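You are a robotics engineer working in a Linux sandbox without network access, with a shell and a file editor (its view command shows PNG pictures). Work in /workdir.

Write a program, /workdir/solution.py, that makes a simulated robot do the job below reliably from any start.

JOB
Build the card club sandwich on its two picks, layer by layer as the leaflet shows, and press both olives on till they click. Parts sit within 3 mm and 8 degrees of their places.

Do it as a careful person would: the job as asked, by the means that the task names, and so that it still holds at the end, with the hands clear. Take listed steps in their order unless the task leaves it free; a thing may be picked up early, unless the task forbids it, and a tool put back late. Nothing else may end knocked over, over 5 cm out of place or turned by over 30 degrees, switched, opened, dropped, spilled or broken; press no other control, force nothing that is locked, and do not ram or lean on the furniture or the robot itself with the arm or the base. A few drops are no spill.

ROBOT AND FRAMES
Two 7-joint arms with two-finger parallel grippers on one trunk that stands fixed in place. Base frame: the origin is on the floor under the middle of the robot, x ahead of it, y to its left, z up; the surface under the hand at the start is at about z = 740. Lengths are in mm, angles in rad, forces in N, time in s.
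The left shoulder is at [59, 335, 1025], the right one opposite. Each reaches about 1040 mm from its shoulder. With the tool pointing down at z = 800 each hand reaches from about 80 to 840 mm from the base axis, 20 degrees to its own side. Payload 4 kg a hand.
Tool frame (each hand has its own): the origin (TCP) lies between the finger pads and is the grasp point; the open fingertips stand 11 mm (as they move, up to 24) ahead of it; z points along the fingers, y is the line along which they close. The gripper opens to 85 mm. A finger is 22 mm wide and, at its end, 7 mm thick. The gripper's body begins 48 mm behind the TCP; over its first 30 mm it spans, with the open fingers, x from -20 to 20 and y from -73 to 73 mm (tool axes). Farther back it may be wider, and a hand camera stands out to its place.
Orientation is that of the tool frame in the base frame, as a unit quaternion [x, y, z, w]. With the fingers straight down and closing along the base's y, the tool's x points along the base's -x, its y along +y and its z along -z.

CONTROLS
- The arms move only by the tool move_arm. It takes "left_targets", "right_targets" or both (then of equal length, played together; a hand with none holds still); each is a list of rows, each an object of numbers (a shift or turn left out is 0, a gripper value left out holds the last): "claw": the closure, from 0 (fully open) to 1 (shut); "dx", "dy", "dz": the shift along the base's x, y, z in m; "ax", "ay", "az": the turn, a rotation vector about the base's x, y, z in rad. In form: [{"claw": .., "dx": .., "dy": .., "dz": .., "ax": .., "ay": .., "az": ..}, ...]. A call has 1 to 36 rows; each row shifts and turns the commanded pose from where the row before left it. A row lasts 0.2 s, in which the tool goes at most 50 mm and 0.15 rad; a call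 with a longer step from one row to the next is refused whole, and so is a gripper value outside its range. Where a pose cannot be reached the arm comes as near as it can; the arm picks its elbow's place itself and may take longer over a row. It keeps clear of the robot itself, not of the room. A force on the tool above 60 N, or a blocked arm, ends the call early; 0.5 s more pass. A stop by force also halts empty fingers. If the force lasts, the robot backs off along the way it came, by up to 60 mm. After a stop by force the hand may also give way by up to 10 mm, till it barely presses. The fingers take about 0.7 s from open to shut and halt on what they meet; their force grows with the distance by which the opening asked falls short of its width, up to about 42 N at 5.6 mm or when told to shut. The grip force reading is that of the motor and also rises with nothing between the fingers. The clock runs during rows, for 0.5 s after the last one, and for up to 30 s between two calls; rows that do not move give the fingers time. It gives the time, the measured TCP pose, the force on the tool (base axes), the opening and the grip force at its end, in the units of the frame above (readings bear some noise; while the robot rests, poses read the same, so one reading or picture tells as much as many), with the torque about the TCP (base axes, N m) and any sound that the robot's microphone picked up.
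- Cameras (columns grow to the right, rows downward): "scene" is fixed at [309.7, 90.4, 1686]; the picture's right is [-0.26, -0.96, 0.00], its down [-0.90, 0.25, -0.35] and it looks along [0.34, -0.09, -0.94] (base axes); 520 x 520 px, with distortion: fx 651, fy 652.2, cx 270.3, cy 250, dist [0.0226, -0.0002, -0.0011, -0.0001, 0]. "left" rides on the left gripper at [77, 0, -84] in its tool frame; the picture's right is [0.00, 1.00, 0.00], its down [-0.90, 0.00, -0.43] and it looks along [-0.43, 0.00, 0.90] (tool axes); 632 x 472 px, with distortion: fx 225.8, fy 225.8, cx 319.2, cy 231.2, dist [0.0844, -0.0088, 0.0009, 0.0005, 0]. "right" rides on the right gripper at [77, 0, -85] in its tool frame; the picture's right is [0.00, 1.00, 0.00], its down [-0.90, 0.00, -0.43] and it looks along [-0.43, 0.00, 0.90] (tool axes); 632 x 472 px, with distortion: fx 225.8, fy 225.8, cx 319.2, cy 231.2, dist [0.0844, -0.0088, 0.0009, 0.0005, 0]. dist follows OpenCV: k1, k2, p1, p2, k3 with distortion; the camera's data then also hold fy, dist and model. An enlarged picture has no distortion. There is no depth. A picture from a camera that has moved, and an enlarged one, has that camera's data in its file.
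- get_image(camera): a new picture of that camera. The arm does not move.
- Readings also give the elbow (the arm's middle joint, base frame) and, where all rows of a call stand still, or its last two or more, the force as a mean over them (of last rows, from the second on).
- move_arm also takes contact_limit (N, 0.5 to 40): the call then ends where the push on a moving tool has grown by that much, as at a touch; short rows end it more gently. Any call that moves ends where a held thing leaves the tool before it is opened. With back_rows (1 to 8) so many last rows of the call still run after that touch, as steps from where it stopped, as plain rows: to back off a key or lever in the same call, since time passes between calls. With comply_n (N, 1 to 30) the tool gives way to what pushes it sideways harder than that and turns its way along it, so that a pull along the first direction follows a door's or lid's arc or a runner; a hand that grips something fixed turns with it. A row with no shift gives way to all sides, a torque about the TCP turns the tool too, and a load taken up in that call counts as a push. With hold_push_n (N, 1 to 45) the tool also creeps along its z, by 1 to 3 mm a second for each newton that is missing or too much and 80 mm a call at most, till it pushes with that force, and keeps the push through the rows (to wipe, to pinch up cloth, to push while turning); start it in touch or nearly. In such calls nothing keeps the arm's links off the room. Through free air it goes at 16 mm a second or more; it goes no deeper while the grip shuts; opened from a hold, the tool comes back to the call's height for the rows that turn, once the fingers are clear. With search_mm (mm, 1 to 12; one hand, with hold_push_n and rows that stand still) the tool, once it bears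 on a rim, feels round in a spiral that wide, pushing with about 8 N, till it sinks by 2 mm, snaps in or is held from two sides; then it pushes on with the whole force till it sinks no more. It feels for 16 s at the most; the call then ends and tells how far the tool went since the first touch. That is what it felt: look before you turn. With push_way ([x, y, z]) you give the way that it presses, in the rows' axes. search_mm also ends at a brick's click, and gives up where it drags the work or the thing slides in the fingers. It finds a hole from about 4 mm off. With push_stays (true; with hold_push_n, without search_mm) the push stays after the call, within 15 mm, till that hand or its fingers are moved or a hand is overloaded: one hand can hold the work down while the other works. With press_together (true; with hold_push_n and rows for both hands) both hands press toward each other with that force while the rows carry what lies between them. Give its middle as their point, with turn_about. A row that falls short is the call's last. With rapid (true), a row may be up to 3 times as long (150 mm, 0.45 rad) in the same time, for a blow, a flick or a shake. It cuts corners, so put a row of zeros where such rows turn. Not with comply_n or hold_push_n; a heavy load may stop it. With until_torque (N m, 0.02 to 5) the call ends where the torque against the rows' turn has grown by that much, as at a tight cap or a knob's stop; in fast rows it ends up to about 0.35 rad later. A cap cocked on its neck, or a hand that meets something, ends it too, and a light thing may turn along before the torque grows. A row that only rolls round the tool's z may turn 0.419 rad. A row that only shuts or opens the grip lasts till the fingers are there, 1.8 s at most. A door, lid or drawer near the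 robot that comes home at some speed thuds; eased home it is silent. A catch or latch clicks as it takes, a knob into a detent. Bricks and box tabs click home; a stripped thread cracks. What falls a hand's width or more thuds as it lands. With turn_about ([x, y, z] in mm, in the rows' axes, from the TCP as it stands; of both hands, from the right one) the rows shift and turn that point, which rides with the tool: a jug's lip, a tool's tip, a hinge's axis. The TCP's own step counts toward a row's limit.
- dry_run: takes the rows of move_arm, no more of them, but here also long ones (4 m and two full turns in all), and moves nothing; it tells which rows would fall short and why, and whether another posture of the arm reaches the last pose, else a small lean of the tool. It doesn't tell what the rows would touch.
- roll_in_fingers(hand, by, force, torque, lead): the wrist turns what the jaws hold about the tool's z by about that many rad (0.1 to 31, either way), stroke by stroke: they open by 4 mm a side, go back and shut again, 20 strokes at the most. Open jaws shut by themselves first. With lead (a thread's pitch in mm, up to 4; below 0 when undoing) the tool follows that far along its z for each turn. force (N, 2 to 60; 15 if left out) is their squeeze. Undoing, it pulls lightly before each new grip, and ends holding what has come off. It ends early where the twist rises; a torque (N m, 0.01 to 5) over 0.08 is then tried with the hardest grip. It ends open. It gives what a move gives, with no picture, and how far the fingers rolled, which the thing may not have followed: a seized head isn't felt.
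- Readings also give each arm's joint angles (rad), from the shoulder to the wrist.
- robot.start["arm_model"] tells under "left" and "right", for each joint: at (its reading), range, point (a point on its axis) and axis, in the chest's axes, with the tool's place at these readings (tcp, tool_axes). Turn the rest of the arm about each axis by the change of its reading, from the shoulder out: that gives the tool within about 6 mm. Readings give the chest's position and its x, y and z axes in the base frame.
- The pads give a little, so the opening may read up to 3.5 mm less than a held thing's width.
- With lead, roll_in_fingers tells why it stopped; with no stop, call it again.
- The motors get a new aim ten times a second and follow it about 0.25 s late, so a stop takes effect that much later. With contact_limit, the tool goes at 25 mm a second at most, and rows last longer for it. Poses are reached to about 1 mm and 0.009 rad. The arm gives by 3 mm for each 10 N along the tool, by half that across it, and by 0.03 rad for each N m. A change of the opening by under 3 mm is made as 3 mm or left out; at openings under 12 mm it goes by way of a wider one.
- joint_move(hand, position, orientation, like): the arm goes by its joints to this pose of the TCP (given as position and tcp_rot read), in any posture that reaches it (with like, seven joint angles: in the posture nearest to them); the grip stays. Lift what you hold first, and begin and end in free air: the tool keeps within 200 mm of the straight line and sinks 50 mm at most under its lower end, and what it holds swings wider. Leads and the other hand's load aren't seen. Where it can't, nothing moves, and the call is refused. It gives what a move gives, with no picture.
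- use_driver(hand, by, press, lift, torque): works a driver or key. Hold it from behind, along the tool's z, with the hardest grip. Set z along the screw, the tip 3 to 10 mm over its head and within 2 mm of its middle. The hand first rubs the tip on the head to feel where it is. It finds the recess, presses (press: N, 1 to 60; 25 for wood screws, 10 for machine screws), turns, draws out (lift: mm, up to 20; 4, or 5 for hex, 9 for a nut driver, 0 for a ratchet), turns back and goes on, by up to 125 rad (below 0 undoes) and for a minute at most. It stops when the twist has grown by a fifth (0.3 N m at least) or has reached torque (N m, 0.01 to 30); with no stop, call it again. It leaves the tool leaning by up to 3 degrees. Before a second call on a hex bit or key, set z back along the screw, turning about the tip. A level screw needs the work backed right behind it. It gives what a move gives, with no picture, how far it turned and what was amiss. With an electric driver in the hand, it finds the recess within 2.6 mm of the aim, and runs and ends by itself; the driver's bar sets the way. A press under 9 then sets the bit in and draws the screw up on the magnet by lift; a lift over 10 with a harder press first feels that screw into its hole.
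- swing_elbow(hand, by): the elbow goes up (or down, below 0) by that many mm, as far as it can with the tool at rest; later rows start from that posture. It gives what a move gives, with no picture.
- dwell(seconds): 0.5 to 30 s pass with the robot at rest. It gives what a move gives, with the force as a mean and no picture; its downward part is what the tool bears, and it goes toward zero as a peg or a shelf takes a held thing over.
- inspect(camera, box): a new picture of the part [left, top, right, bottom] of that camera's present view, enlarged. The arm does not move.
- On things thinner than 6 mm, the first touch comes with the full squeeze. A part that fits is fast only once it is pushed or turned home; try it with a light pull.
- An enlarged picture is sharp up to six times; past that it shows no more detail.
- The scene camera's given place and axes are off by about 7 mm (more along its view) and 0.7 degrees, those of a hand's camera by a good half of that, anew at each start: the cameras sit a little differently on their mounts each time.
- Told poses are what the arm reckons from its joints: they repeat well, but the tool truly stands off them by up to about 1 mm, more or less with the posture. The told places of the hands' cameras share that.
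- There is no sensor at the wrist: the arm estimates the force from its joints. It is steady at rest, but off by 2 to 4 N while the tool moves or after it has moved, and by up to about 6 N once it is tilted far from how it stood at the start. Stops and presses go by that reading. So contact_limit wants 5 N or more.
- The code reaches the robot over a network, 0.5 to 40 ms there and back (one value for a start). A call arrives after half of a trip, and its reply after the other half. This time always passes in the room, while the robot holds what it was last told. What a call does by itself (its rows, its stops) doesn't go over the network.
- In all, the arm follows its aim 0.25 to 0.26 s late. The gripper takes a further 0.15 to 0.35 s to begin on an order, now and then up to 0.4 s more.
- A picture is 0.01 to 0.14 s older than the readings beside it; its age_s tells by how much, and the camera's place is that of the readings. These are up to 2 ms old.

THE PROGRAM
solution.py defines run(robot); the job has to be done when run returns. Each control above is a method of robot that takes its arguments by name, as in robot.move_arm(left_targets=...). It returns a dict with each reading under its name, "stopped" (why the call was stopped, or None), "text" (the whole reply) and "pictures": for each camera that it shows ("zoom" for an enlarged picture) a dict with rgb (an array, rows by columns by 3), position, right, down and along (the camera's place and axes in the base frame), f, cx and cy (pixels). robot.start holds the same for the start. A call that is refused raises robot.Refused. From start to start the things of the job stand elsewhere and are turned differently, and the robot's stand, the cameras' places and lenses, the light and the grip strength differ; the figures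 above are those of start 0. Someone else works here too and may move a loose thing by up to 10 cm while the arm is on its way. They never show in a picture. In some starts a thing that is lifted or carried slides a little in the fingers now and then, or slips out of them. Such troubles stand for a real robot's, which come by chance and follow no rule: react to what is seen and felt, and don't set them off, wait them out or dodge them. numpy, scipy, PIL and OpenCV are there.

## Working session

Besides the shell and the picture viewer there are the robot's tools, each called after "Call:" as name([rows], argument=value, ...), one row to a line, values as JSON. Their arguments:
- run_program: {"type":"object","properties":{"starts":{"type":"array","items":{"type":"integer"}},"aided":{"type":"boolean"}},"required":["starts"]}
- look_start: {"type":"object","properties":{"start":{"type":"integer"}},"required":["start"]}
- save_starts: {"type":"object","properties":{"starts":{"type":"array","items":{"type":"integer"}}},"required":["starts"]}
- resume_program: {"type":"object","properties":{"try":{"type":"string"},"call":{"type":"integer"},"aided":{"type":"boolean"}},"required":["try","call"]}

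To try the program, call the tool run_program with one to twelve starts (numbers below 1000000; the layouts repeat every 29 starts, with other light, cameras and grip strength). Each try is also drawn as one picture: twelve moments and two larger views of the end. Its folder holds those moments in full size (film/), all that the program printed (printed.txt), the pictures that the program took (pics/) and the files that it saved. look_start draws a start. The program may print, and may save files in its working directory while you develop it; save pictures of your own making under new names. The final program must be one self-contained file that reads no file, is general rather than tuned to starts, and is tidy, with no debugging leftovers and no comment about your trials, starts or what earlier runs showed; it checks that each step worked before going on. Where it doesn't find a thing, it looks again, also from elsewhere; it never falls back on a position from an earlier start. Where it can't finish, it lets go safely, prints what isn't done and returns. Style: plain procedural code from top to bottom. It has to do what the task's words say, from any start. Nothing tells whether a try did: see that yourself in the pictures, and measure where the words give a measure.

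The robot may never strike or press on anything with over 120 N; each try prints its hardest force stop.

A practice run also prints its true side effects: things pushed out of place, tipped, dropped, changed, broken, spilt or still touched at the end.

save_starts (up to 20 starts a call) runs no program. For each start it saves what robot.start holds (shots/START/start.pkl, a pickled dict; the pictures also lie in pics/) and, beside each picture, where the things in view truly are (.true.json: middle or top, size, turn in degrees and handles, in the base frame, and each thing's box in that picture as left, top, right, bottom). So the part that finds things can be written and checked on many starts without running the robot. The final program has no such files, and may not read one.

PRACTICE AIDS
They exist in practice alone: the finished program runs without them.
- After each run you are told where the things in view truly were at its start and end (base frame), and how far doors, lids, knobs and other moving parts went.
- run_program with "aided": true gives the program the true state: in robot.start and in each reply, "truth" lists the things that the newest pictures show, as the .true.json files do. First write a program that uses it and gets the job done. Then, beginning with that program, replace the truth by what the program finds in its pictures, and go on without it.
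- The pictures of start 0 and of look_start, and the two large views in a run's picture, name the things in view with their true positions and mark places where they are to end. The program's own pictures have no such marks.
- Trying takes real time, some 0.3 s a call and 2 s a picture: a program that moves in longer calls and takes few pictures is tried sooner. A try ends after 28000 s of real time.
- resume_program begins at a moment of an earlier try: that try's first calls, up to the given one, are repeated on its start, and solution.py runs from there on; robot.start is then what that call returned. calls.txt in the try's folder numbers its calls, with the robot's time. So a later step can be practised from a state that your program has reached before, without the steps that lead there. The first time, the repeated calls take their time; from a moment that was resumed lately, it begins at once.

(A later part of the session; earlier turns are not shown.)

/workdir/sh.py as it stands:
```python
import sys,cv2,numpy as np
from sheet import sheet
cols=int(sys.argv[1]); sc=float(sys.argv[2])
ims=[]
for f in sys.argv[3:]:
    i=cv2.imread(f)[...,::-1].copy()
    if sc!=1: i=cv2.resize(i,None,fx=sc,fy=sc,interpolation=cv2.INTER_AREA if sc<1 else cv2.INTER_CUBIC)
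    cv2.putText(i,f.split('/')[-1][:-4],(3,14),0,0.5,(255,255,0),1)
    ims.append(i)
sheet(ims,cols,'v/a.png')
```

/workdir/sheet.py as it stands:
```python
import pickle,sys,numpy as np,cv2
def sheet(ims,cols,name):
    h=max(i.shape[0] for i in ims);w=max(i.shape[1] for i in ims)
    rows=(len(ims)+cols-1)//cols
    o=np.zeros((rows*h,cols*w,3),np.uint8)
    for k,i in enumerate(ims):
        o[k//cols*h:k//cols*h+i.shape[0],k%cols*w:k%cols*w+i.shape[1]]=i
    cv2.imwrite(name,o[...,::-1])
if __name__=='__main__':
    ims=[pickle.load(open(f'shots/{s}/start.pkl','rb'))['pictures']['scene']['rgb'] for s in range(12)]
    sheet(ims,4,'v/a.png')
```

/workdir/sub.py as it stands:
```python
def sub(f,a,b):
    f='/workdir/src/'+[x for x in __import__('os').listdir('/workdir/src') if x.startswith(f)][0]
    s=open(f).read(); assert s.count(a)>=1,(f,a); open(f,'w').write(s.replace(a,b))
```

```bash
cd /workdir && cat src/c_see.py
```

```text
# ---------------------------------------------------------------- finding things in a picture

def tray_pattern(x, y):
    inside = np.minimum(TRAY_IN[0] - np.abs(x), TRAY_IN[1] - np.abs(y))
    return np.sign(inside) * (np.abs(inside) < 14)


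def tray_edges(eye):
    points, tangents = rectangle(TRAY_IN, 10)
    return points, tangents, np.tile((-1.5, 0, 1.5), (len(points), 1))


def fit_tray(view, guess):
    fit = refine(view, tray_edges, guess, (8, 8, 2, 0.3, 0.3, 2), (6, 3, 1.5))
    if share(fit, least=60) > 0.6:
        W['tray'] = np.r_[fit['pose'][0][:2], FELT], spin(bearing(fit['pose'][1][:, 0]))
    return share(fit, least=60) > 0.6


def see_tray(view):
    """Finds the tray by its bluish felt, and takes the felt's tint as this camera's grey."""
    rgb, grid = flatten(view, (np.array([650.0, 0.0, FELT]), np.eye(3)), 600, 3.0)
    lit = rgb.max(2) > 25
    blue = np.where(lit, np.clip(tints(rgb) @ (-1, 1), -0.7, 0.4), -0.2)
    if not fit_tray(view, best_match(blue, grid, tray_pattern, 370, range(-20, 21, 2))):
        return False
    felt = (np.abs(placed(invert(W['tray']), grid)[..., :2]) < TRAY_IN).all(2) & lit
    W['felt'][view['hand']] = np.median(tints(rgb)[felt], 0)
    return True


def napkin_pattern(x, y):
    """The light and dark stripes that cross the gingham's border round the bottom toast."""
    stripes = (0.5 - np.floor(x / CELL + 5) % 2) * (np.abs(y) > 3 * CELL) + (0.5 - np.floor(5 - y / CELL) % 2) * (np.abs(x) > 3 * CELL)
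    return stripes * (np.maximum(np.abs(x), np.abs(y)) < 5 * CELL)


@functools.cache
def napkin_edges():
    line, place = (a.ravel() for a in np.meshgrid(np.arange(-4, 5), np.add.outer(np.arange(-5, 5), (0.3, 0.7))))
    keep = np.maximum(np.abs(line), np.abs(place)) > 3.2
    line, place, sign = line[keep], place[keep], np.where(line[keep] % 2, 1.0, -1.0)
    points = CELL * np.vstack([np.column_stack([line, place, 0 * line]), np.column_stack([place, -line, 0 * line])])
    return points, np.repeat([[0.0, -1, 0], [-1, 0, 0]], len(line), 0), np.outer(np.r_[sign, sign], (0, 1, 0))


def pick_solids(board):
    return [placed(board, revolve(((W['stack'], 2.5),) + PICK[1:]) + pick(side)) for side in (-1, 1)]


def fit_napkin(view, guess, solids, lean):
    stack = placed(guess, revolve(((0, 35), (W['stack'], 34))))
    return refine(view, lambda eye: napkin_edges(), guess, (4, 4, 4, lean, lean, 3), (3, 2, 1), [stack] + pick_solids(guess) + list(solids))


def fit_board(view, guess, solids=(), lean=0.01):
    """Fits the napkin's checks and, if they agree, notes where the board stands."""
    fit = fit_napkin(view, guess, solids, lean)
    fit['good'] = share(fit, least=40) > 0.87
    if fit['good']:
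        W['board'] = fit['pose'][0], spin(bearing(fit['pose'][1][:, 0]))
    return fit


def checks_seen(view, pose):
    """How many of the napkin's edges show where that pose has them."""
    points, tangents, change = napkin_edges()
    left, right = (colours(view, project(view, placed(pose, points + side * np.cross(UP, tangents)))[None])[0, :, 1] + 10 for side in (1.5, -1.5))
    return np.sum(np.log(left / right) * change[:, 1] > 0.15)


def see_board(view, solids=(), lean=0.01):
    """Looks for the napkin where it was, then all over the tray; its checks repeat, so poses that look alike are compared."""
    rough = fit_napkin(view, W['board'], solids, lean) if 'board' in W else None
    if rough is None or share(rough, least=40) < 0.7:
        rgb, grid = flatten(view, (np.r_[W['tray'][0][:2], NAPKIN], np.eye(3)), 320, 1.6)
        light = np.log(rgb[..., 1] + 10)
        on_tray = (np.abs(placed(invert(W['tray']), grid)[..., :2]) < TRAY_OUT + 15).all(2)
        feature = np.clip(light - cv2.blur(light, (12, 12)), -0.3, 0.3) * on_tray
        rough = fit_napkin(view, best_match(feature, grid, napkin_pattern, 68, range(0, 360, 4)), solids, lean)
    steps = [CELL * np.array([x, y, 0.0]) for x in range(-4, 5) for y in range(-4, 5)]
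    alike = [chain(rough['pose'], (step, spin(yaw))) for step in steps for yaw in range(0, 360, 90)]
    return fit_board(view, max(alike, key=lambda pose: checks_seen(view, pose)), solids, lean)


def pick_edges(side, eye):
    points, tangents = silhouette(revolve(PICK) + pick(side), eye, 160)
    bare = points[:, 2] > W['stack'] + 1
    return points[bare], tangents[bare], None


def layer_edges(name, eye):
    """The outline, at the lower face where the side shows, and then the rims of the holes."""
    half = LAYERS[name]['thick'] / 2
    rim = RING * LAYERS[name]['radii'][:, None]
    tangents = np.roll(rim, -1, 0) - np.roll(rim, 1, 0)
    side_seen = ((eye - rim) * np.cross(tangents, UP)).sum(1) > 0
    rim[:, 2] = np.where(side_seen, -half, half)
    holes = np.vstack([3 * RING[::4] + pick(side) + UP * half for side in (-1, 1)])
    tangents = np.vstack([tangents] + 2 * [np.cross(UP, RING[::4])])
    return np.vstack([rim, holes]), tangents, None


def spot_layer(view, name, near, half):
    """Likely poses in the plane of near: a patch of the layer's tint with two dark holes."""
    lift = near[1][:, 2] * LAYERS[name]['thick'] / 2
    rgb, grid = flatten(view, shifted(near, lift), half + 30)
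    patch = disc_mean(cv2.morphologyEx(likeness(view, rgb, LAYERS[name]['tint']), cv2.MORPH_CLOSE, disc(2)), 23)
    dark = disc_mean(cv2.morphologyEx(np.log(rgb.max(2) + 10), cv2.MORPH_BLACKHAT, disc(5)), 2.3)
    yaws = np.arange(-90, 90, 4)
    look = lambda d: cv2.warpAffine(dark, np.column_stack([np.eye(2), d[:2]]), dark.shape)
    pairs = np.array([np.minimum(look(PICK_APART * heading(a)), look(-PICK_APART * heading(a))) for a in yaws])
    score = patch ** 2 * np.sqrt(np.maximum(pairs.max(0), 0)) * (patch > 0.3)
    return [(grid[at] - lift, near[1] @ spin(yaws[pairs[:, at[0], at[1]].argmax()])) for at in peaks(score, 0.06, 8 if half < 40 else 30, 3)]


def has_tint(view, name, pose):
    face = flatten(view, shifted(pose, pose[1][:, 2] * height(name) / 2), 17)[0]
    return likeness(view, face, LAYERS[name]['tint']).mean() > 0.3


def see_layer(view, name, near, half):
    """How well, and in which pose, the layer shows within half of near, perhaps tipped."""
    best = (0.0, near)
    for tip in [np.zeros(3)] + [heading(a) * angle for angle, step in ((0.35, 90), (0.85, 45)) for a in range(0, 360, step)]:
        tipped = near[0], near[1] @ turn(tip)
        for guess in spot_layer(view, name, tipped, half)[:2] + [tipped]:
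            fit = refine(view, lambda eye: layer_edges(name, eye), guess, (8, 8, 8, 10, 10, 10), (4, 3, 2, 1, 0.7))
            quality = min(share(fit, slice(len(RING)), 40), 0.2 + share(fit, slice(len(RING), None), 20)) * has_tint(view, name, fit['pose'])
            log('    layer', name, round(quality, 2), round(share(fit, slice(len(RING)), 40), 2), round(share(fit, slice(len(RING), None), 20), 2))  #DEV
            best = (quality, fit['pose']) if quality > best[0] else best
            if best[0] > SURE:
                return best
    return best


def olive_edges(eye):
    points, tangents = silhouette(revolve(OLIVE, 2), eye, 72)
    cap, round_cap = silhouette(revolve(CAP), eye, 24)
    shows = (eye[2] > 12) | (cap[:, 2] > 12.3) & (eye[2] > -0.2 * np.linalg.norm(eye))
    return np.vstack([points, cap[shows]]), np.vstack([tangents, round_cap[shows]]), None


def spot_olives(view, near, half):
    """Places within half of near where a small green patch shows, each taken along the line of sight to the ground."""
    rgb, grid = flatten(view, (near, np.eye(3)), half + 30)
    green, eye = likeness(view, rgb, OLIVE_TINT), camera(view)[0]
    fall = (np.arange(SAFE_Z, TABLE, -1.0) - eye[2]) / (near[2] - eye[2])
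    lines = [eye + np.outer(fall, grid[at] - eye) for at in peaks(disc_mean(green, 8) - disc_mean(green, 20), 0.235, 14, 5)]
    return [line[np.argmax(line[:, 2] <= ground(line) + 9)] for line in lines]


def walls_before(view, point):
    """The pieces of the tray's rim that stand between the camera and the point."""
    eye, p = placed(invert(W['tray']), np.array([camera(view)[0], point]))
    walls = []
    for axis in (0, 1):
        wall = np.sign(p[axis]) * (TRAY_OUT[axis] - 3)
        if (eye[axis] - wall) * (p[axis] - wall) < 0 and abs(p[axis] - wall) < 30:
            along = np.arange(3) == axis
            walls.append(placed(W['tray'], np.where(along, wall, p * (1, 1, 0)) + CORNERS * np.where(along, 4, (35, 35, RIM - FELT))))
    return walls


def fit_olive(view, guess, doubt, reaches=(1.5, 1, 0.6)):
    fit = refine(view, olive_edges, guess, doubt, reaches, walls_before(view, guess[0]))
    return share(fit, least=45), fit['pose']


def match_olive(view, near, reach, axes, doubt):
    """How well, and in which pose, an olive shows within reach of near with its cap along one of the axes."""
    facing = swing(UP, unit(camera(view)[0] - near[0]))
    rgb, grid = flatten(view, (near[0], facing), 32, 0.4)
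    green, red = likeness(view, rgb, OLIVE_TINT), likeness(view, rgb, CAP_TINT)
    best, close = (-np.inf, None, None), np.linalg.norm(grid - near[0], axis=2) < reach
    for axis in axes:
        R = swing(near[1][:, 2], axis) @ near[1]
        flesh, cap = (fill_hull(np.zeros((81, 81), np.uint8), (revolve(part, 6) @ R.T @ facing)[:, :2] / 0.4 + 40).astype(np.float32)
                      for part in (OLIVE, CAP))
        cap = cap if axis @ facing[:, 2] > 0.1 else cap * (1 - flesh)
        score = (cv2.filter2D(green - 0.3, -1, flesh * (1 - cap)) + 2 * cv2.filter2D(red - 0.15, -1, cap) + 1e4) * close - 1e4
        if score.max() > best[0]:
            best = score.max(), grid[np.unravel_index(score.argmax(), score.shape)], R
    quality, pose = fit_olive(view, fit_olive(view, best[1:], doubt, (2.5,))[1], doubt)
    log('    olive', round(best[0]), round(quality, 2))  #DEV
    return quality * (best[0] > 150), pose


def see_held_olive(view, near):
    """How well, and in which pose, the olive shows between the fingers, where it may have slid and turned."""
    best = fit_olive(view, near, (1.5, 1.5, 1.5, 5, 5, 1))
    axes = [near[1] @ orient(yaw, tilt)[:, 2] for tilt in range(90, 180, 16) for yaw in range(0, 360, 20)]
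    for enough, reach in ((SURE, 8), (SEEN, 20)):
        if best[0] < enough:
            other = match_olive(view, near, reach, axes, (reach / 4,) * 3 + (12, 12, 1))
            best = other if other[0] > best[0] + 0.07 else best
    return best


def see_loose(view, name, near):
    """How well, and in which pose, a part shows close to near; one that seems to lie flat is set on what is under it."""
    if name in OLIVES:
        quality, (p, R) = match_olive(view, near, 10, [heading(a) for a in range(0, 360, 15)] + [UP], (4, 4, 4, 8, 8, 1))
        level = UP if R[2, 2] > 0.7 else heading(bearing(R[:, 2]))
    else:
        (quality, (p, R)), level = see_layer(view, name, near, 25), UP
    flat, ray = swing(R[:, 2], level) @ R, p - camera(view)[0]
    drop = ground(p) - placed((p, flat), body(name))[:, 2].min()
    if abs(drop) < 3.5 + 0.02 * np.linalg.norm(ray) * (name in OLIVES) and apart(flat, R) < (16 if name in OLIVES else 3):
        p, R = p + ray * drop / ray[2], flat
    return quality * (p[2] > ground(p) - 1), (p, R)


def see_threaded(view, name, pose):
    """Whether the part shows in that pose on the picks."""
    for reach in (1.2, 3):
        if name in OLIVES:
            quality, seen = fit_olive(view, pose, (1, 1, 1, 4, 4, 1), (reach, 1, 0.6))
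        else:
            fit = refine(view, lambda eye: layer_edges(name, eye), pose, (1, 1, 1, 1.5, 1.5, 1.5), (reach, 1, 1), pick_solids(W['board']))
            quality, seen = share(fit, slice(len(RING)), 40) * has_tint(view, name, pose), fit['pose']
        log('    threaded', name, round(quality, 2), seen[0] - pose[0], apart(seen[1], pose[1]))  #DEV
        if quality > SEEN and np.linalg.norm(seen[0] - pose[0]) < 3 and apart(seen[1], pose[1]) < (15 if name in OLIVES else 6):
            return True
    return False
```

```bash
cd /workdir && cat src/d_plan.py
```

```text
# ---------------------------------------------------------------- planning

def ground(points):
    """The height of table, tray, board or stack under the points."""
    beyond = (np.abs(placed(invert(W['tray']), points)[..., :2]) - TRAY_OUT).max(-1)
    b = placed(invert(W['board']), points)[..., :2]
    return np.select([np.linalg.norm(b, axis=-1) < 35, (np.abs(b) < BOARD).all(-1), beyond > 0, beyond > -6],
                     [NAPKIN + W['stack'], NAPKIN, TABLE, RIM], FELT)


def headroom(pose, opening):
    """How far the hand may sink: its fingers to the ground, its camera and wrist to well above the tray."""
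    corners = hand_corners(pose, opening)
    return min(np.min(corners[..., 2] - ground(corners)), corners[7:, :, 2].min() - NAPKIN - 8)


def clutter(name, near, radius=220):
    """Points on all that stands about near, but for the named part."""
    tray, board = W['tray'], W['board']
    solids = [placed(tray, rectangle(TRAY_OUT - inset, 4)[0]) + UP * (RIM - FELT) for inset in (0, 6)]
    solids += [placed(board, rectangle(BOARD, 5)[0]), placed(board, revolve(((W['stack'] - 4, 33), (W['stack'] - 4, 20))))]
    shaft = revolve([(z, 2.5) for z in np.arange(PICK_TOP, W['stack'], -5)], 24)
    solids += [placed(board, shaft + pick(side)) for side in (-1, 1)]
    solids += [placed(board, body(OLIVES[0]) + pick(side) + UP * OLIVE_REST) for side in W['topped']]
    solids += [revolve(((0, 18), (0, 9)), 6) + np.r_[p[:2], PEDESTAL] for p in W['pedestals'].values()]
    solids += [placed(pose, body(other)) for other, pose in W['parts'].items() if other != name]
    behind = max([0.0] + [W['parts'][o][0][0] + 18 - leaflet_x(TABLE) for o in OLIVES if o in W['parts']])
    solids += [np.array([(leaflet_x(z) + behind, near[1] + y, z) for z in TABLE + np.arange(0, 260, 13) for y in range(-150, 151, 15)])]
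    points = np.vstack(solids)
    return points[np.linalg.norm((points - near)[:, :2], axis=1) < radius]


def crowding(pose, opening, points):
    """A cost that grows as the hand comes close to the points."""
    mid, half = hand_boxes(opening)
    room = np.max(np.abs(placed(invert(pose), points)[:, None] - mid) - half, axis=2).min(initial=3)
    return 6 * max(3 - room, 0) + 100 * (room < 0.3)


def effort(hand, poses, start):
    """A cost for going from the posture start through the poses, and the last posture."""
    cost = 0.0
    for pose in poses:
        q = posture(hand, pose)
        if q is None:
            return np.inf, None
        cost += np.abs(q - start).max() + 0.1 * max(np.linalg.norm(arm_span(hand, pose)) - 700, 0)
        start = q
    return cost, start


def free_pick(hand):
    """The farther pick is topped first, so that its olive is not in the way."""
    return max((side for side in (-1, 1) if side not in W['topped']),
               key=lambda side: np.linalg.norm(placed(W['board'], pick(side)) - shoulder(hand)))


def seats(hand, name):
    """The poses, in the board's frame, in which the part may come to rest."""
    if name in OLIVES:
        return [(pick(free_pick(hand)) + UP * OLIVE_REST, spin(a)) for a in range(0, 360, 15)]
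    return [(UP * (W['stack'] + height(name) / 2), spin(a)) for a in (0, 180)]


def over_seat(name, seat, grip, above):
    """The tool's pose with the part's underside that far above the picks' tips."""
    return chain(chain(W['board'], (np.r_[seat[0][:2], PICK_TOP + above + height(name) / 2], seat[1])), grip)


def release_pose(seat, grip, width):
    """The tool's pose with the part as near to its seat as the fingers allow, and how far off that is."""
    pose = chain(chain(W['board'], seat), grip)
    lift = max(2.0, 1 - headroom(pose, width))
    return shifted(pose, UP * lift), lift


def outlook(hand, hover):
    """A pose near hover from which the camera sees the napkin past what the fingers hold."""
    lean = np.arctan2(hover[1][2, 0], -hover[1][2, 2])
    pose = aloft(hand, (hover[0], hover[1] @ turn([0, np.clip(lean, -0.5, 0.5) - lean, 0])))
    eye, ray = chain(pose, W['mount'][hand])[0], pose[1] @ (-0.26, 0, 0.97)
    return within_reach(hand, shifted(pose, W['board'][0] - eye - ray * (W['board'][0][2] - eye[2]) / ray[2]))


def choose_seat(hand, name, grip, width, start, points):
    """The cheapest seat for a part held with that grip (the tool's pose in the part's frame), and its cost."""
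    best = (np.inf, None)
    if name in OLIVES and abs(grip[1][2, 1]) > 0.3:
        return best
    for seat in seats(hand, name):
        hover = over_seat(name, seat, grip, 10)
        cost, q = effort(hand, [hover], start)
        if cost >= best[0]:
            continue
        down, lift = release_pose(seat, grip, width)
        if lift < (6 if name in OLIVES else 14):
            cost += effort(hand, [down, aloft(hand, hover), outlook(hand, hover)], q)[0] + crowding(down, width + 8, points)
            cost += 0.5 * lift + 20 * max(down[1][2, 2] + 0.2, 0)
            best = (cost, seat) if cost < best[0] else best
    return best


def grasp_axes(name, R):
    """Tool axes that suit the part, each with a cost."""
    if name in LAYERS:
        return [(abs(tilt) * (0.7 if tilt < 0 else 0.9), R @ orient(hold, tilt))
                for hold in LAYERS[name]['holds'] for tilt in (0, -8, 8, -16, 16, -24, -32, -40)]
    found = []
    for yaw in range(0, 360, 15):
        for tilt in (0, -15, 15, -30, -45):
            for roll in (0, -14, 14):
                Q = orient(bearing(R[:, 2]) + yaw, tilt, roll)
                askew = abs(Q[:, 1] @ R[:, 2])
                found.append((0.05 * abs(tilt) + 0.5 * abs(roll) + (0 if askew < 0.1 else 12 if askew > 0.95 else 35), Q))
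    return found


def grasps(name):
    """Ways to take the part, the cheapest first, as (cost, tool pose, the part's width between the pads)."""
    p, R = W['parts'][name]
    surface, found = body(name) @ R.T, []
    for cost, Q in grasp_axes(name, R):
        width = np.ptp(surface @ Q[:, 1])
        cost += 25 * sum(apart(Q, old) < 25 for old in W['failed'])
        for aside in (0.0, -5.0, 5.0):
            depth = 9.0 if name in OLIVES else height(name) / 2 + 4.5
            pose = p - Q @ (aside, 0, tip_z(width) - depth), Q
            back = max(0.8 - min(headroom(pose, width), headroom(pose, width + 10)), 0) / max(-Q[2, 2], 0.3)
            bite = min(depth - back, 11 - abs(aside)) - 1 if name in OLIVES else depth - back + height(name) / 2
            if bite > 2:
                found.append((cost + 0.4 * abs(aside) + 6 * max(5.5 - bite, 0), shifted(pose, -back * Q[:, 2]), width))
    return sorted(found, key=lambda grasp: grasp[0])


def before_grasp(hand, pose):
    return within_reach(hand, shifted(pose, -32 * pose[1][:, 2]))


def choose_grasp(name, stay):
    """The best way to take the part, if it can be one from which it goes straight onto the picks; going elsewhere costs stay."""
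    part = W['parts'][name]
    here, there = clutter(name, part[0]), clutter(name, W['board'][0])
    best = (np.inf, None)
    for base, pose, width in grasps(name):
        if base > best[0]:
            break
        for hand in SIDE:
            look = before_grasp(hand, pose)
            cost, q = effort(hand, [aloft(hand, look), look, pose], joints(hand))
            cost += base + 0.02 * np.linalg.norm(part[0] - shoulder(hand)) - 12 + stay * (not stands_at(hand, look, 14))
            if cost >= best[0]:
                continue
            tight, opening = min((max(crowding(at, width + play, here) for at in (pose, look)) + extra, min(width + play, 85))
                                 for play, extra in ((13, 0), (7, 5)))
            if cost + tight < best[0]:
                cost += tight + min(choose_seat(hand, name, chain(invert(part), pose), width, q, there)[0], 60)
                best = (cost, dict(hand=hand, pose=pose, width=width, opening=opening)) if cost < best[0] else best
    log('  grasp', name, best[0], *([best[1]['hand'], best[1]['pose'], best[1]['width']] if best[1] else []))  #DEV
    return best[1]


def choose_spot(hand, name, grip, axes):
    """The tool's pose for laying the part on a free spot of the tray, an olive with its cap toward the arm."""
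    points = clutter(name, W['tray'][0], 400)
    best = (np.inf, None)
    for spot in placed(W['tray'], np.array([(x, y, 0.0) for x in range(-90, 91, 20) for y in range(-280, 281, 20)])):
        room = np.linalg.norm((points - spot)[:, :2], axis=1).min()
        base = max(60 - room, 0) + 0.05 * np.linalg.norm(spot - shoulder(hand))
        if ground(spot) > FELT or room < np.abs(body(name)).max() + 8 or base >= best[0]:
            continue
        for yaw in range(0, 360, 20):
            R = spin(yaw) @ axes @ grip[1].T
            pose = chain((spot + UP * (0.5 - (body(name) @ R[2]).min()), R), grip)
            lift = max(0.5 - headroom(pose, gap(hand)), 0)
            pose = shifted(pose, UP * lift)
            cost = base + 5 * lift - 12 * (name in OLIVES) * (R[:, 2] @ heading(bearing(shoulder(hand) - spot)) - 1)
            if cost < best[0]:
                cost += effort(hand, [aloft(hand, pose), pose], joints(hand))[0] + crowding(pose, gap(hand) + 10, points)
                best = (cost, pose) if cost < best[0] else best
    return best[1]


def choose_press(name, cap):
    """The hand, and its axes, for pressing on the cap with shut fingertips, as upright as it can."""
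    points, best = clutter(name, cap), (np.inf, None)
    for hand in SIDE:
        for tilt in range(0, -41, -5):
            for yaw in range(0, 360, 20):
                R = orient(yaw, tilt)
                pose = cap - R[:, 2] * tip_z(0), R
                cost = -tilt + 8 * (hand not in W['busy']) + effort(hand, [shifted(pose, UP * 12), pose], joints(hand))[0]
                if cost < best[0]:
                    cost += crowding(shifted(pose, UP * 2), 0, points)
                    best = (cost, (hand, R)) if cost < best[0] else best
    return best[1]
```

```bash
cd /workdir && cat src/e_job.py src/z_dev.py; cat t11.py; cat off.py
```

```text
# ---------------------------------------------------------------- looking round

def begin(robot):
    W.update(reading=robot.start, busy=set(), mount={}, fix={}, lens={}, felt={}, parts={}, pedestals={},
             tray=(np.array([640.0, 0.0, FELT]), np.eye(3)), stack=BASE_THICK, topped=[], failed=[], asked=85.0, clicked=False)
    for hand in SIDE:
        pic = robot.start['pictures'][hand]
        W['mount'][hand] = chain(invert(tool(hand)), told_pose(pic))
        W['fix'][hand] = np.zeros(6)
        W['lens'][hand] = (pic['f'], pic['cx'], pic['cy']) + pic['rgb'].shape[:2]


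def overlook(robot, hand, point, z=1010.0):
    """Takes the camera to look straight down near the point."""
    return travel(robot, hand, within_reach(hand, (np.array([np.clip(point[0] - 110, 430, 620), point[1], z]), orient(180, -25))))


def calibrate(robot, hand, first):
    """Finds how the camera sits on its mount from views of the napkin from several sides."""
    fits = [first]
    for lean, way, yaw in ((20, 0, 70), (20, 0, 180), (40, 55, 180), (40, -55, 180), (20, 0, 290)):
        middle = W['board'][0]
        out = bearing(middle - shoulder(hand))
        R = turn(-heading(out + way + 90) * np.radians(lean)) @ orient(out + yaw * SIDE[hand])
        if travel(robot, hand, aloft(hand, (middle - R[:, 2] * (125 + lean), R))):
            fits.append(see_board(picture(robot, hand, middle, 80), lean=1.0))
    fits = [fit for fit in fits if fit['good']]

    def misses(x):
        off = [((project(f['view'], placed((x[6:9], spin(x[9])), f['points']), x[:6]) - f['marks']) * f['across']).sum(1)[f['hit']]
               for f in fits]
        return np.concatenate(off + [x[:3] / 4, x[3:6] / 0.007])

    start = np.r_[np.zeros(6), W['board'][0], bearing(W['board'][1][:, 0])]
    result = least_squares(misses, start, x_scale=np.repeat([1, 0.005, 1], [3, 3, 4]))
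    log('calibrated', hand, len(fits), result.x[:3], np.degrees(result.x[3:6]), result.x[6:], result.fun.std())  #DEV
    if len(fits) < 5 or result.fun.std() > 1.2:
        return False
    W['fix'][hand], W['board'] = result.x[:6], (result.x[6:9], spin(result.x[9]))
    return True


def get_bearings(robot, hand):
    """Finds tray and board with this hand's camera and calibrates it."""
    for y in (0.0, -40.0, 150.0, -150.0):
        middle = np.array([660.0, y - 40 + 60 * SIDE[hand], FELT])
        if not overlook(robot, hand, middle, 1050.0):
            continue
        view = picture(robot, hand, middle, 1000)
        if see_tray(view) and see_board(view, lean=1.0)['good']:
            fit = see_board(picture(robot, hand, W['board'][0], 80), lean=1.0)
            if fit['good'] and calibrate(robot, hand, fit):
                return True
    return False


def likely_poses(view, name, point):
    """Where the part seems to be: about the point on the table, or caught on the stack."""
    near = np.r_[point[:2], PEDESTAL]
    if name in OLIVES:
        on_picks = [placed(W['board'], pick(side) + UP * OLIVE_REST) for side in (-1, 1) if W['failed']]
        return [(p, np.eye(3)) for p in on_picks + spot_olives(view, near, 250)]
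    heights = np.r_[np.arange(PICK_TOP + 3, W['stack'], -18), W['stack'] + 3] if W['failed'] else []
    levels = [(near, 250)] + [(W['board'][0] + UP * z, 50) for z in heights]
    return [pose for p, half in levels for pose in spot_layer(view, name, (p, np.eye(3)), half)]


def is_other_olive(name, point):
    others = [pose[0] for other, pose in W['parts'].items() if other in OLIVES and other != name]
    others += [placed(W['board'], pick(side) + UP * OLIVE_REST) for side in W['topped']]
    return name in OLIVES and any(np.linalg.norm(point - p) < 13 for p in others)


def locate(robot, hand, view, name, point):
    """The part's pose from closer looks at the places where it seems to be, or None."""
    if name in LAYERS and W['failed']:
        home = chain(W['board'], seats(hand, name)[0])
        if see_threaded(picture(robot, hand, home[0], 50), name, home):
            return home
    best = (SEEN, None)
    for near in likely_poses(view, name, point):
        if best[0] < SURE and near[0][0] < W['tray'][0][0] + TRAY_OUT[0] + 80 and not is_other_olive(name, near[0]):
            quality, pose = see_loose(picture(robot, hand, near[0], 45), name, near)
            best = (quality, pose) if quality > best[0] and not is_other_olive(name, pose[0]) else best
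    return best[1]


def survey(robot, point, names):
    """Looks down on the point and notes the tray, the board and those of the named parts that show."""
    hand = 'left' if point[1] > -30 else 'right'
    if not overlook(robot, hand, point):
        return
    view = picture(robot, hand, np.r_[point[:2], FELT], 200)
    if not fit_tray(view, W['tray']):
        see_tray(picture(robot, hand, point, 1000))
    see_board(view)
    for name in names:
        pose = locate(robot, hand, view, name, point)
        if pose:
            W['parts'][name] = pose
            log('found', name, pose)  #DEV


def find(robot, names, first=()):
    """Looks from above, place after place, till the named parts are all known."""
    around = [(0, 170), (0, -170), (0, 0), (-170, -150), (-170, 150), (-40, -400), (-40, 400), (60, -100), (60, 100)]
    for point in list(first) + list(placed(W['tray'], np.array([(x, y, 0.0) for x, y in around]))):
        missing = [name for name in names if name not in W['parts']]
        if missing:
            survey(robot, point, missing)
    return all(name in W['parts'] for name in names)


def find_board(robot, hand):
    """Looks for the board from above, with the hand that is at work."""
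    for dy in (0, 120, -120):
        point = W['board'][0] + (0, dy, 0)
        if overlook(robot, hand, point) and see_board(picture(robot, hand, point, 200))['good']:
            return True
    return False


# ---------------------------------------------------------------- handling the parts

def holding(hand):
    return gap(hand) > W['asked'] + 2.5


def let_go(robot, hand):
    claw(robot, hand, gap(hand) + 9)
    rise(robot, hand)


def lose(name, point):
    """Forgets where the part is, but for the place to look first."""
    W['parts'].pop(name, None)
    W['last seen'] = point


def take(robot, name):
    """Takes the part after a close look; gives the hand and its pose in the part's frame, or None."""
    plan = choose_grasp(name, 0)
    for stay in (8, 20, 40, 80):
        if plan is None:
            break
        hand, near = plan['hand'], W['parts'][name]
        rise(robot, hand)
        claw(robot, hand, plan['opening'])
        if not travel(robot, hand, before_grasp(hand, plan['pose'])):
            W['failed'].append(plan['pose'][1])
            break
        quality, pose = see_loose(picture(robot, hand, near[0], 28 if name in OLIVES else 55), name, near)
        if quality < SEEN:
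            W['failed'].append(plan['pose'][1])
            break
        W['parts'][name] = pose
        plan = choose_grasp(name, stay)
        if plan is None or plan['hand'] != hand or not stands_at(hand, before_grasp(hand, plan['pose']), 14):
            continue
        if abs(gap(hand) - plan['opening']) > 3:
            claw(robot, hand, plan['opening'])
        move(robot, hand, shifted(plan['pose'], -18 * plan['pose'][1][:, 2]), 8, contact_limit=8)
        move(robot, hand, plan['pose'], 5, contact_limit=8)
        if np.linalg.norm(tool(hand)[0] - plan['pose'][0]) < 3:
            W['asked'] = 0.0 if name in OLIVES else plan['width'] - 6
            claw(robot, hand, W['asked'])
            if holding(hand) and gap(hand) < plan['width'] + 5:
                p, R = tool(hand)
                return hand, chain(invert(shifted(pose, R[:, 1] * (R[:, 1] @ (p - pose[0])))), (p, R))
            claw(robot, hand, plan['opening'])
        W['failed'].append(plan['pose'][1])
        move(robot, hand, before_grasp(hand, plan['pose']))
        break
    lose(name, W['parts'][name][0])
    return None


def measure_grip(robot, hand, name, grip):
    """The grip as the camera shows it, or None, and the picture."""
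    near = chain(tool(hand), invert(grip))
    view = picture(robot, hand, near[0], 30 if name in OLIVES else 58)
    quality, pose = see_held_olive(view, near) if name in OLIVES else see_layer(view, name, near, 20)
    log('  held', name, *([chain(invert(tool(hand)), pose), 'change', (pose[0] - near[0]) @ tool(hand)[1], apart(pose[1], near[1])] if quality > SEEN else ['NOT SEEN']))  #DEV
    return chain(invert(pose), tool(hand)) if quality > SEEN else None, view


def held_solid(hand, name, grip):
    return placed(chain(tool(hand), invert(grip)), body(name) * 1.05)


def board_stayed(view, hand, name, grip, seat):
    """Corrects the board's place from just above the picks; False if it is no longer there."""
    solids = [held_solid(hand, name, grip)]
    if name in OLIVES:
        fit = refine(view, lambda eye: pick_edges(np.sign(seat[0][0]), eye), W['board'], (1, 1, 0.5, 0.01, 0.01, 0.01), (2, 1, 0.6), solids)
        if share(fit, least=20) > 0.6:
            W['board'] = fit['pose'][0], W['board'][1]
    else:
        fit = fit_board(view, W['board'], solids)
    return fit['seen'].sum() < 15 or share(fit) > 0.45


def set_down(robot, hand, name, grip, axes):
    """Lays the part on the tray, to be taken anew."""
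    pose = choose_spot(hand, name, grip, axes)
    log('set down', name, pose)  #DEV
    if pose and travel(robot, hand, shifted(pose, UP * 12)):
        move(robot, hand, pose, 3, contact_limit=6)
    elif holding(hand):
        p, R = tool(hand)
        move(robot, hand, (np.r_[p[:2], FELT + 20], R), 4, contact_limit=6)
    W['parts'][name] = chain(tool(hand), invert(grip))
    let_go(robot, hand)


def slide_on(robot, hand, name, grip, seat):
    """Lowers the part over the tips, sees that it went on straight, and lets it go on its seat."""
    if not (move(robot, hand, over_seat(name, seat, grip, 2.5), 3, contact_limit=6) and
            move(robot, hand, over_seat(name, seat, grip, -6.5), 2, contact_limit=6)):
        return False
    pose = chain(tool(hand), invert(grip))
    if not see_threaded(picture(robot, hand, pose[0], 25 if name in OLIVES else 50), name, pose):
        return False
    down = release_pose(seat, grip, gap(hand))[0]
    if not move(robot, hand, down, 4, contact_limit=6) and tool(hand)[0][2] > down[0][2] + 3:
        move(robot, hand, down, 2, contact_limit=6)
    let_go(robot, hand)
    return True


def thread(robot, name, hand, grip):
    """Carries the held part to the board and threads it on; gives its seat, or None if it is not there."""
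    axes, looked, unseen = tool(hand)[1], False, 0
    del W['parts'][name]
    rise(robot, hand)
    for _ in range(10):
        if not holding(hand):
            break
        seen = measure_grip(robot, hand, name, grip)[0]
        grip, unseen = seen or grip, 0 if seen else unseen + 1
        cost, seat = choose_seat(hand, name, grip, gap(hand), joints(hand), clutter(name, W['board'][0]))
        log('  seat', name, cost, seat)  #DEV
        if cost > 100 or unseen > 1:
            break
        board = W['board']
        if sabotage(robot, hand, name, 'way', outlook(hand, over_seat(name, seat, grip, 10))):  #DEV
            continue  #DEV
        if not travel(robot, hand, outlook(hand, over_seat(name, seat, grip, 10))):
            continue
        if not see_board(picture(robot, hand, board[0], 85), [held_solid(hand, name, grip)])['good']:
            if not looked and holding(hand):
                looked = find_board(robot, hand)
                continue
        looked = False
        if np.linalg.norm(W['board'][0] - board[0]) > 12 or apart(W['board'][1], board[1]) > 8:
            continue
        hover = over_seat(name, seat, grip, 10)
        if sabotage(robot, hand, name, 'near', hover):  #DEV
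            continue  #DEV
        if not (move(robot, hand, hover, 10, contact_limit=8) if name in LAYERS else travel(robot, hand, hover)):
            continue
        seen, view = measure_grip(robot, hand, name, grip)
        if seen and board_stayed(view, hand, name, seen, seat):
            grip = seen
            if np.linalg.norm(over_seat(name, seat, grip, 10)[0] - hover[0]) < 8 and slide_on(robot, hand, name, grip, seat):
                return seat
        if holding(hand):
            move(robot, hand, shifted(hover, UP * 8), 5)
    if holding(hand):
        set_down(robot, hand, name, grip, axes)
    else:
        log('LOST', name)  #DEV
        W['failed'].append(-axes)
        lose(name, tool(hand)[0])
        rise(robot, hand)
    return None


def seat_taken(name):
    """The seat on which the part was last seen, or None."""
    p, R = chain(invert(W['board']), W['parts'][name])
    if name in OLIVES:
        seat = pick(np.sign(p[0])) + UP * OLIVE_REST, R
        return seat if np.linalg.norm((p - seat[0]) * (1, 1, 0.4)) < 5 and R[2, 2] > 0.9 else None
    return next((seat for seat in seats(None, name) if np.linalg.norm(p - seat[0]) < 3.5 and apart(R, seat[1]) < 7), None)


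def press(robot, name, side):
    """Presses the olive on that pick with the shut fingertips till it clicks."""
    for limit in (28, 34, 40, 40):
        board = W['board']
        rest = lambda: placed(W['board'], pick(side) + UP * OLIVE_REST)
        plan = choose_press(name, rest() + UP * 12)
        if plan is None:
            return False
        hand, R = plan
        at = lambda above: (rest() + UP * (12 + above) - R[:, 2] * tip_z(0), R)
        rise(robot, hand)
        claw(robot, hand, 0)
        if not travel(robot, hand, outlook(hand, at(35))):
            continue
        if not see_board(picture(robot, hand, board[0], 85))['good']:
            find_board(robot, hand)
        if np.linalg.norm(W['board'][0] - board[0]) > 12 or tool(hand)[0][2] > 980:
            continue
        if not see_threaded(picture(robot, hand, rest(), 28), name, (rest(), np.eye(3))):
            return False
        if move(robot, hand, at(12), 10, contact_limit=8) and move(robot, hand, at(3), 3, contact_limit=8):
            move(robot, hand, at(-1.3 * limit), 2, contact_limit=limit)
            move(robot, hand, at(limit), 6)
        if W['clicked']:
            return True
    return False


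def add_part(robot, name):
    """Gets one layer or olive onto the picks, whatever happens to it on the way."""
    W['failed'], W['last seen'], W['clicked'] = [], W['board'][0], False
    for _ in range(12):
        log('==', name, _)  #DEV
        if not find(robot, [name], [W['last seen']]):
            return False
        seat = seat_taken(name)
        if seat is None:
            held = take(robot, name)
            seat = held and thread(robot, name, *held)
            if seat is None:
                continue
            pose = chain(W['board'], seat)
            done = name in OLIVES or see_threaded(picture(robot, held[0], pose[0], 50), name, pose)
        else:
            done = True
        lose(name, W['board'][0])
        if done and name in LAYERS:
            W['stack'] += height(name)
            return True
        if done and press(robot, name, np.sign(seat[0][0])):
            W['topped'].append(np.sign(seat[0][0]))
            return True
        W['failed'].append(-np.eye(3))
    return False


def run(robot):
    begin(robot)
    for hand in SIDE:
        park(robot, hand)
    left = list(LAYERS) + list(OLIVES)
    if get_bearings(robot, 'right') and get_bearings(robot, 'left'):
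        find(robot, left)
        W['pedestals'] = {name: pose[0] for name, pose in W['parts'].items() if name in LAYERS}
        while left and add_part(robot, left[0]):
            left.pop(0)
    for hand in list(W['busy']):
        park(robot, hand)
    print('Not done: ' + ', '.join(left) if left else 'The sandwich is built and both olives have clicked.')


import sys, pickle


def fmt(x):
    if isinstance(x, tuple) and len(x) == 2 and isinstance(x[1], np.ndarray) and x[1].shape == (3, 3):
        return '%s yaw %.1f z %s' % (np.round(x[0], 1).tolist(), bearing(x[1][:, 0]), np.round(x[1][:, 2], 2).tolist())
    return np.round(x, 2).tolist() if isinstance(x, (np.ndarray, float)) else x


def log(*a):
    if W.get('echo'):
        print(*map(fmt, a))
    else:
        with open('trace.txt', 'a') as f:
            print(*map(fmt, a), file=f)


def trace(hand, p, r, like=None):
    extra = [l for l in r['text'].split('\n') if not l.startswith(('left_', 'right_', 'chest', 't:')) and 'joints allow' not in l]
    log('  t=%.1f' % r['t'], sys._getframe(1).f_code.co_name, hand[0], np.round(p, 1), 'err', np.round(np.array(r[hand + '_position']) - p, 1), 'F', r[hand + '_ft_force'], 'gap', r[hand + '_finger_gap'], r[hand + '_finger_force'],
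        '' if like is None else 'j %s dq %.2f' % (np.round(r[hand + '_joint angles'], 1).tolist(), np.abs(like - r[hand + '_joint angles']).max()), 'STOP ' + str(r['stopped']) if r['stopped'] else '', ' | '.join(extra))


def keep(view, pic):
    W['n'] = W.get('n', 0) + 1
    name = 'v%03d_%s' % (W['n'], sys._getframe(2).f_code.co_name)
    view['name'] = name
    log('  view', name)
    state = {k: W[k] for k in W if k != 'reading'}
    state['reading'] = {k: v for k, v in W['reading'].items() if k not in ('pictures', 'arm_model', 'truth')}
    pickle.dump(dict(view, rgb=cv2.imencode('.png', pic['rgb'])[1], W=state), open(name + '.pkl', 'wb'))


def note(fit, guess):
    view = fit['view']
    im = view.setdefault('overlay', (255 * (view['rgb'] / 255) ** 0.8).astype(np.uint8))
    px = project(view, placed(fit['pose'], fit['points']))
    for q, s, h in zip(px, fit['seen'], fit['hit']):
        if s:
            cv2.circle(im, tuple(int(a) for a in np.round(q * 16)), 24, (0, 255, 255) if h else (255, 0, 255), -1, cv2.LINE_AA, 4)
    if not W.get('echo'):
        cv2.imwrite(view['name'] + '.jpg', im[..., ::-1])
    log('    fit', sys._getframe(2).f_code.co_name, sys._getframe(3).f_code.co_name, fit['pose'], 'moved', fit['pose'][0] - guess[0], 'hit', int(fit['hit'].sum()), '/', int(fit['seen'].sum()))


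SABOTAGE = 0


def sabotage(robot, hand, name, where, goal):
    if not SABOTAGE:
        return False
    rng = np.random.default_rng(int(abs(robot.start['left_position'][0]) * 10) + 1000 * (list(LAYERS) + list(OLIVES)).index(name) + SABOTAGE)
    done = W.setdefault('sab', [])
    if name in done or where != rng.choice(['way', 'near', 'near']):
        return False
    done.append(name)
    k = rng.uniform(0.3, 1) if where == 'way' else rng.choice([0, rng.uniform(0, 1), rng.uniform(0.5, 1)])
    p, R = tool(hand)
    if name in OLIVES and where == 'near':
        travel(robot, hand, shifted(goal, (1 - k) * (p - goal[0])))
    elif where == 'way':
        travel(robot, hand, (p + k * (goal[0] - p), goal[1]))
    else:
        move(robot, hand, (p + k * (goal[0] - p), turn(k * Rot.from_matrix(goal[1] @ R.T).as_rotvec()) @ R))
    log('SABOTAGE', name, where, float(k))
    claw(robot, hand, gap(hand) + 5)
    claw(robot, hand, W['asked'])
    return True
exec(open('off.py').read())
log=lambda *a:None
v=load(glob.glob('runs/022_start40/v025*.pkl')[0]); parts0=dict(W['parts']); print(fmt(W['tray']),list(parts0))
W['reading']['left_finger_gap']=W['reading']['right_finger_gap']=85
for tx,ty in ((695,10),(645,-165)):
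  for bx in (-70,0,70):
    for by in (-100,0,100):
        W['tray']=np.array([tx,ty,FELT]),np.eye(3); W['board']=np.array([tx+bx,ty+by,NAPKIN]),spin(-90); W['stack']=9; W['topped']=[]
        out_=[]
        for hand in SIDE:
            n=0
            for lean, way, yaw in ((20, 0, 70), (20, 0, 180), (40, 55, 180), (40, -55, 180), (20, 0, 290)):
                middle = W['board'][0]; out = bearing(middle - shoulder(hand))
                R = turn(-heading(out + way + 90) * np.radians(lean)) @ orient(out + yaw * SIDE[hand])
                g=aloft(hand, (middle - R[:, 2] * (125 + lean), R))
                n+= posture(hand,g,0.0) is not None
                if overreach(g,85)>0: out_.append('over')
            out_.append(n)
        d=np.array([tx-693,ty+9,0]); W['parts']={k:shifted(p,d) for k,p in parts0.items()}; W['pedestals']={k:p[0] for k,p in W['parts'].items() if k in LAYERS}
        costs=[]
        def log(*a):
            if a[0]=='  grasp': costs.append(round(float(min(a[2],999))))
        for name in list(LAYERS)+list(OLIVES):
            choose_grasp(name,0)
            W['parts'].pop(name)
            if name in LAYERS: W['stack']+=height(name)
            else:
                side=free_pick('right'); pr=choose_press(name,placed(W['board'],pick(side)+UP*(OLIVE_REST+12))); W['topped'].append(side)
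                costs.append(pr and '%s%d'%(pr[0][0],np.degrees(np.arccos(-pr[1][2,2]))))
        print(tx+bx,ty+by,out_,costs,flush=True)
import pickle,glob,sys,os
exec(''.join(open(f).read() for f in sorted(glob.glob('/workdir/src/*.py'))))
from sheet import sheet
def load(f):
    v=pickle.load(open(f,'rb'))
    if 'W' in v:
        W.clear();W.update(v.pop('W'));v['rgb']=cv2.imdecode(v['rgb'],1)
    else:
        W.setdefault('fix',{})[v['hand']]=v['fix'];v['fingers']=hand_corners(v['tool'],v['gap'])[:7]
    W['echo']=True
    v['rgb']=cv2.GaussianBlur(v['rgb'].astype(np.float32),(0,0),0.9)
    return v
def show(vs,cols=3,sc=0.75):
    ims=[]
    for v in vs:
        i=cv2.resize(v.get('overlay',v['rgb']).astype(np.uint8),None,fx=sc,fy=sc,interpolation=cv2.INTER_AREA)
        cv2.putText(i,v['name'],(3,12),0,0.4,(255,255,0),1);ims.append(i)
    sheet(ims,cols,'v/a.png')
```

```bash
cd /workdir && python3 - <<'E'
from sub import sub
sub('e_', "result.fun.std() > 1.2", "result.fun.std() > 2.5")
E
ls runs/022_start40/*.pkl | sed -n 22,32p; sed -i 's/v025\*/v027*/' t11.py && time python3 t11.py
```

```text
runs/022_start40/v022_locate.pkl
runs/022_start40/v023_locate.pkl
runs/022_start40/v024_locate.pkl
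runs/022_start40/v025_locate.pkl
runs/022_start40/v026_locate.pkl
runs/022_start40/v027_locate.pkl
runs/022_start40/v028_take.pkl
runs/022_start40/v029_measure_grip.pkl
runs/022_start40/v030_thread.pkl
runs/022_start40/v031_measure_grip.pkl
runs/022_start40/v032_slide_on.pkl
[693.5, -9.0, 745.0] yaw 0.1 z [0.0, 0.0, 1.0] ['tomato', 'pale toast', 'cheese', 'seeded toast', 'lettuce', 'onion', 'ham', 'first olive']Traceback (most recent call last):
  File "/workdir/t11.py", line 24, in <module>
    choose_grasp(name,0)
    ~~~~~~~~~~~~^^^^^^^^
  File "<string>", line 845, in choose_grasp
KeyError: 'second olive'

real	0m3.050s
user	0m2.758s
sys	0m0.173s
```

```bash
cd /workdir && sed -i 's/v027\*/v028*/' t11.py && time python3 t11.py
```

```text
[693.5, -9.0, 745.0] yaw 0.1 z [0.0, 0.0, 1.0] ['tomato', 'pale toast', 'cheese', 'seeded toast', 'lettuce', 'onion', 'ham', 'first olive', 'second olive']
625 -90 [5, 5] [10, 12, 999, 14, 5, 13, 10, 14, 'r0', 71, 'r0']
625 10 [5, 5] [11, 6, 6, 11, 5, 13, 4, 14, 'r0', 71, 'r0']
625 110 [5, 5] [14, 999, 13, 11, 12, 13, 4, 15, 'l0', 71, 'r5']
695 -90 [5, 5] [10, 19, 999, 22, 5, 21, 17, 999, 'r0', 71, 'r0']
695 10 [5, 5] [14, 12, 13, 14, 12, 13, 10, 15, 'r4', 71, 'r4']
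695 110 [5, 5] [22, 999, 19, 11, 24, 999, 4, 15, 'l0', 71, 'l0']
765 -90 [5, 5] [18, 21, 18, 33, 18, 30, 33, 999, 'r9', 999, 'r9']
765 10 [5, 5] [23, 20, 21, 23, 24, 24, 19, 16, 'r19', 71, 'r14']
765 110 [5, 5] [33, 15, 21, 17, 35, 999, 14, 17, 'l9', 71, 'l9']
575 -265 [5, 5] [6, 6, 999, 26, 5, 13, 5, 12, 'r0', 15, 'r0']
575 -165 [5, 5] [6, 6, 4, 14, 5, 13, 5, 12, 'r0', 15, 'r0']
575 -65 [5, 5] [6, 999, 5, 9, 5, 13, 4, 13, 'r0', 15, 'r0']
645 -265 [5, 5] [6, 6, 999, 24, 4, 13, 5, 999, 'r0', 14, 'r0']
645 -165 [5, 5] [6, 6, 4, 24, 5, 12, 5, 13, 'r0', 15, 'r0']
645 -65 [5, 5] [6, 999, 5, 14, 5, 999, 5, 13, 'r0', 15, 'r0']
715 -265 [5, 5] [6, 6, 5, 24, 5, 13, 5, 999, 'r0', 999, 'r0']
715 -165 [5, 5] [6, 6, 5, 24, 5, 12, 5, 13, 'r0', 15, 'r0']
715 -65 [5, 5] [13, 12, 11, 22, 11, 999, 11, 13, 'r4', 15, 'r4']
real	0m38.547s
user	0m37.931s
sys	0m0.051s
```

```bash
cd /workdir && ls; ls shots | tr '\n' ' '; ls shots/0 shots/0/pics; ls runs | tr '\n' ' '; ls runs/022_start40 | head -20; cat shots/0/pics/*scene*.true.json | head -60
```

```text
__pycache__
build.sh
cal0.py
cal1.py
col.py
ed.py
geo.py
geo2.py
lib0.py
m1.py
off.py
pics
pk.py
rep.py
runs
sh.py
sheet.py
shots
solution.py
src
src_016
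src_022
src_old
start0
sub.py
t1.py
t10.py
t11.py
t2.py
t3.py
t4.py
t5.py
t6.py
t7.py
t8.py
t9.py
t_gather.py
t_phys.py
t_press.py
tr.sh
v
0 1 10 11 12 13 14 15 16 17 18 19 2 20 21 22 23 24 25 26 27 28 29 3 30 31 32 33 34 35 36 37 38 39 4 5 6 7 8 9 shots/0:
pics
start.pkl

shots/0/pics:
000_left.json
000_left.png
000_left.true.json
000_right.json
000_right.png
000_right.true.json
000_scene.json
000_scene.png
000_scene.true.json
002_start1 004_start0 005_start0 006_start0 007_start13 007_start19 007_start4 008_start19 008_start5 009_start19 009_start5 010_start16 011_start16 012_start16 013_start16 014_start16 015_start0 015_start1 015_start13 015_start2 015_start3 015_start5 016_start1 016_start10 016_start11 016_start13 016_start6 016_start7 016_start8 016_start9 017_start7 018_start7 019_start12 019_start14 019_start15 019_start17 019_start18 019_start20 019_start21 019_start4 020_start22 020_start23 020_start24 020_start25 021_start26 021_start27 021_start28 021_start30 021_start31 022_start32 022_start33 022_start34 022_start35 022_start36 022_start37 022_start38 022_start39 022_start40 022_start41 022_start42 022_start43 calls.txt
film
film.png
pics
printed.txt
solution.py
trace.txt
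v001_get_bearings.jpg
v001_get_bearings.pkl
v002_get_bearings.jpg
v002_get_bearings.pkl
v003_calibrate.jpg
v003_calibrate.pkl
v004_calibrate.jpg
v004_calibrate.pkl
v005_calibrate.jpg
v005_calibrate.pkl
v006_calibrate.jpg
v006_calibrate.pkl
v007_calibrate.jpg
{"time_s": 0.0, "things": [{"name": "sandwich board with two picks", "centre": [683.0, -49.0, 788.0], "size": [150.0, 115.0, 86.0], "yaw": -147.0, "tilt": 0, "foot_top_z": [745.0, 831.0], "box": [235, 169, 347, 273]}, {"name": "card lettuce leaf", "centre": [705.0, -290.0, 755.0], "size": [62.0, 62.0, 5.0], "yaw": -82.0, "tilt": 0, "foot_top_z": [753.0, 758.0], "box": [411, 152, 451, 190]}, {"name": "card tomato round", "centre": [600.0, 110.0, 756.0], "size": [56.0, 56.0, 6.0], "yaw": -102.0, "tilt": 0, "foot_top_z": [753.0, 759.0], "box": [185, 276, 223, 313]}, {"name": "card onion round", "centre": [600.0, -190.0, 755.0], "size": [52.0, 52.0, 5.0], "yaw": -75.0, "tilt": 0, "foot_top_z": [753.0, 758.0], "box": [376, 229, 410, 262]}, {"name": "pale card toast", "centre": [705.0, 210.0, 757.0], "size": [58.0, 58.0, 9.0], "yaw": -96.0, "tilt": 0, "foot_top_z": [753.0, 762.0], "box": [104, 226, 146, 267]}, {"name": "thick card ham", "centre": [600.0, -290.0, 755.0], "size": [60.0, 57.0, 5.0], "yaw": -80.0, "tilt": 0, "foot_top_z": [753.0, 758.0], "box": [441, 210, 477, 250]}, {"name": "thick card cheese", "centre": [705.0, 110.0, 755.0], "size": [67.0, 67.0, 5.0], "yaw": -104.0, "tilt": 0, "foot_top_z": [753.0, 758.0], "box": [167, 211, 210, 253]}, {"name": "seeded card toast", "centre": [600.0, 210.0, 757.0], "size": [58.0, 58.0, 9.0], "yaw": -85.0, "tilt": 0, "foot_top_z": [753.0, 762.0], "box": [115, 289, 162, 334]}, {"name": "wooden olive", "centre": [710.0, -165.0, 757.0], "size": [18.0, 18.0, 24.0], "yaw": 90.0,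 "tilt": 0, "foot_top_z": [745.0, 769.0], "box": [350, 180, 362, 193]}, {"name": "wooden olive", "centre": [803.0, -197.0, 749.0], "size": [18.0, 18.0, 24.0], "yaw": -150.0, "tilt": 90, "foot_top_z": [740.0, 758.0], "box": [349, 127, 364, 142]}, {"name": "sandwich project tray", "centre": [645.0, -40.0, 748.0], "size": [660.0, 280.0, 16.0], "yaw": -90.0, "tilt": 0, "foot_top_z": [740.0, 756.0], "box": [66, 119, 524, 388]}]}
```

```bash
cd /workdir && ls runs/022_start40/pics | head -5; python3 sh.py 2 1.0 runs/022_start40/v001_get_bearings.jpg shots/11/pics/000_scene.png shots/11/pics/000_right.png shots/11/pics/000_left.png
```

```text
000_left.json
000_left.png
000_right.json
000_right.png
000_scene.json
```

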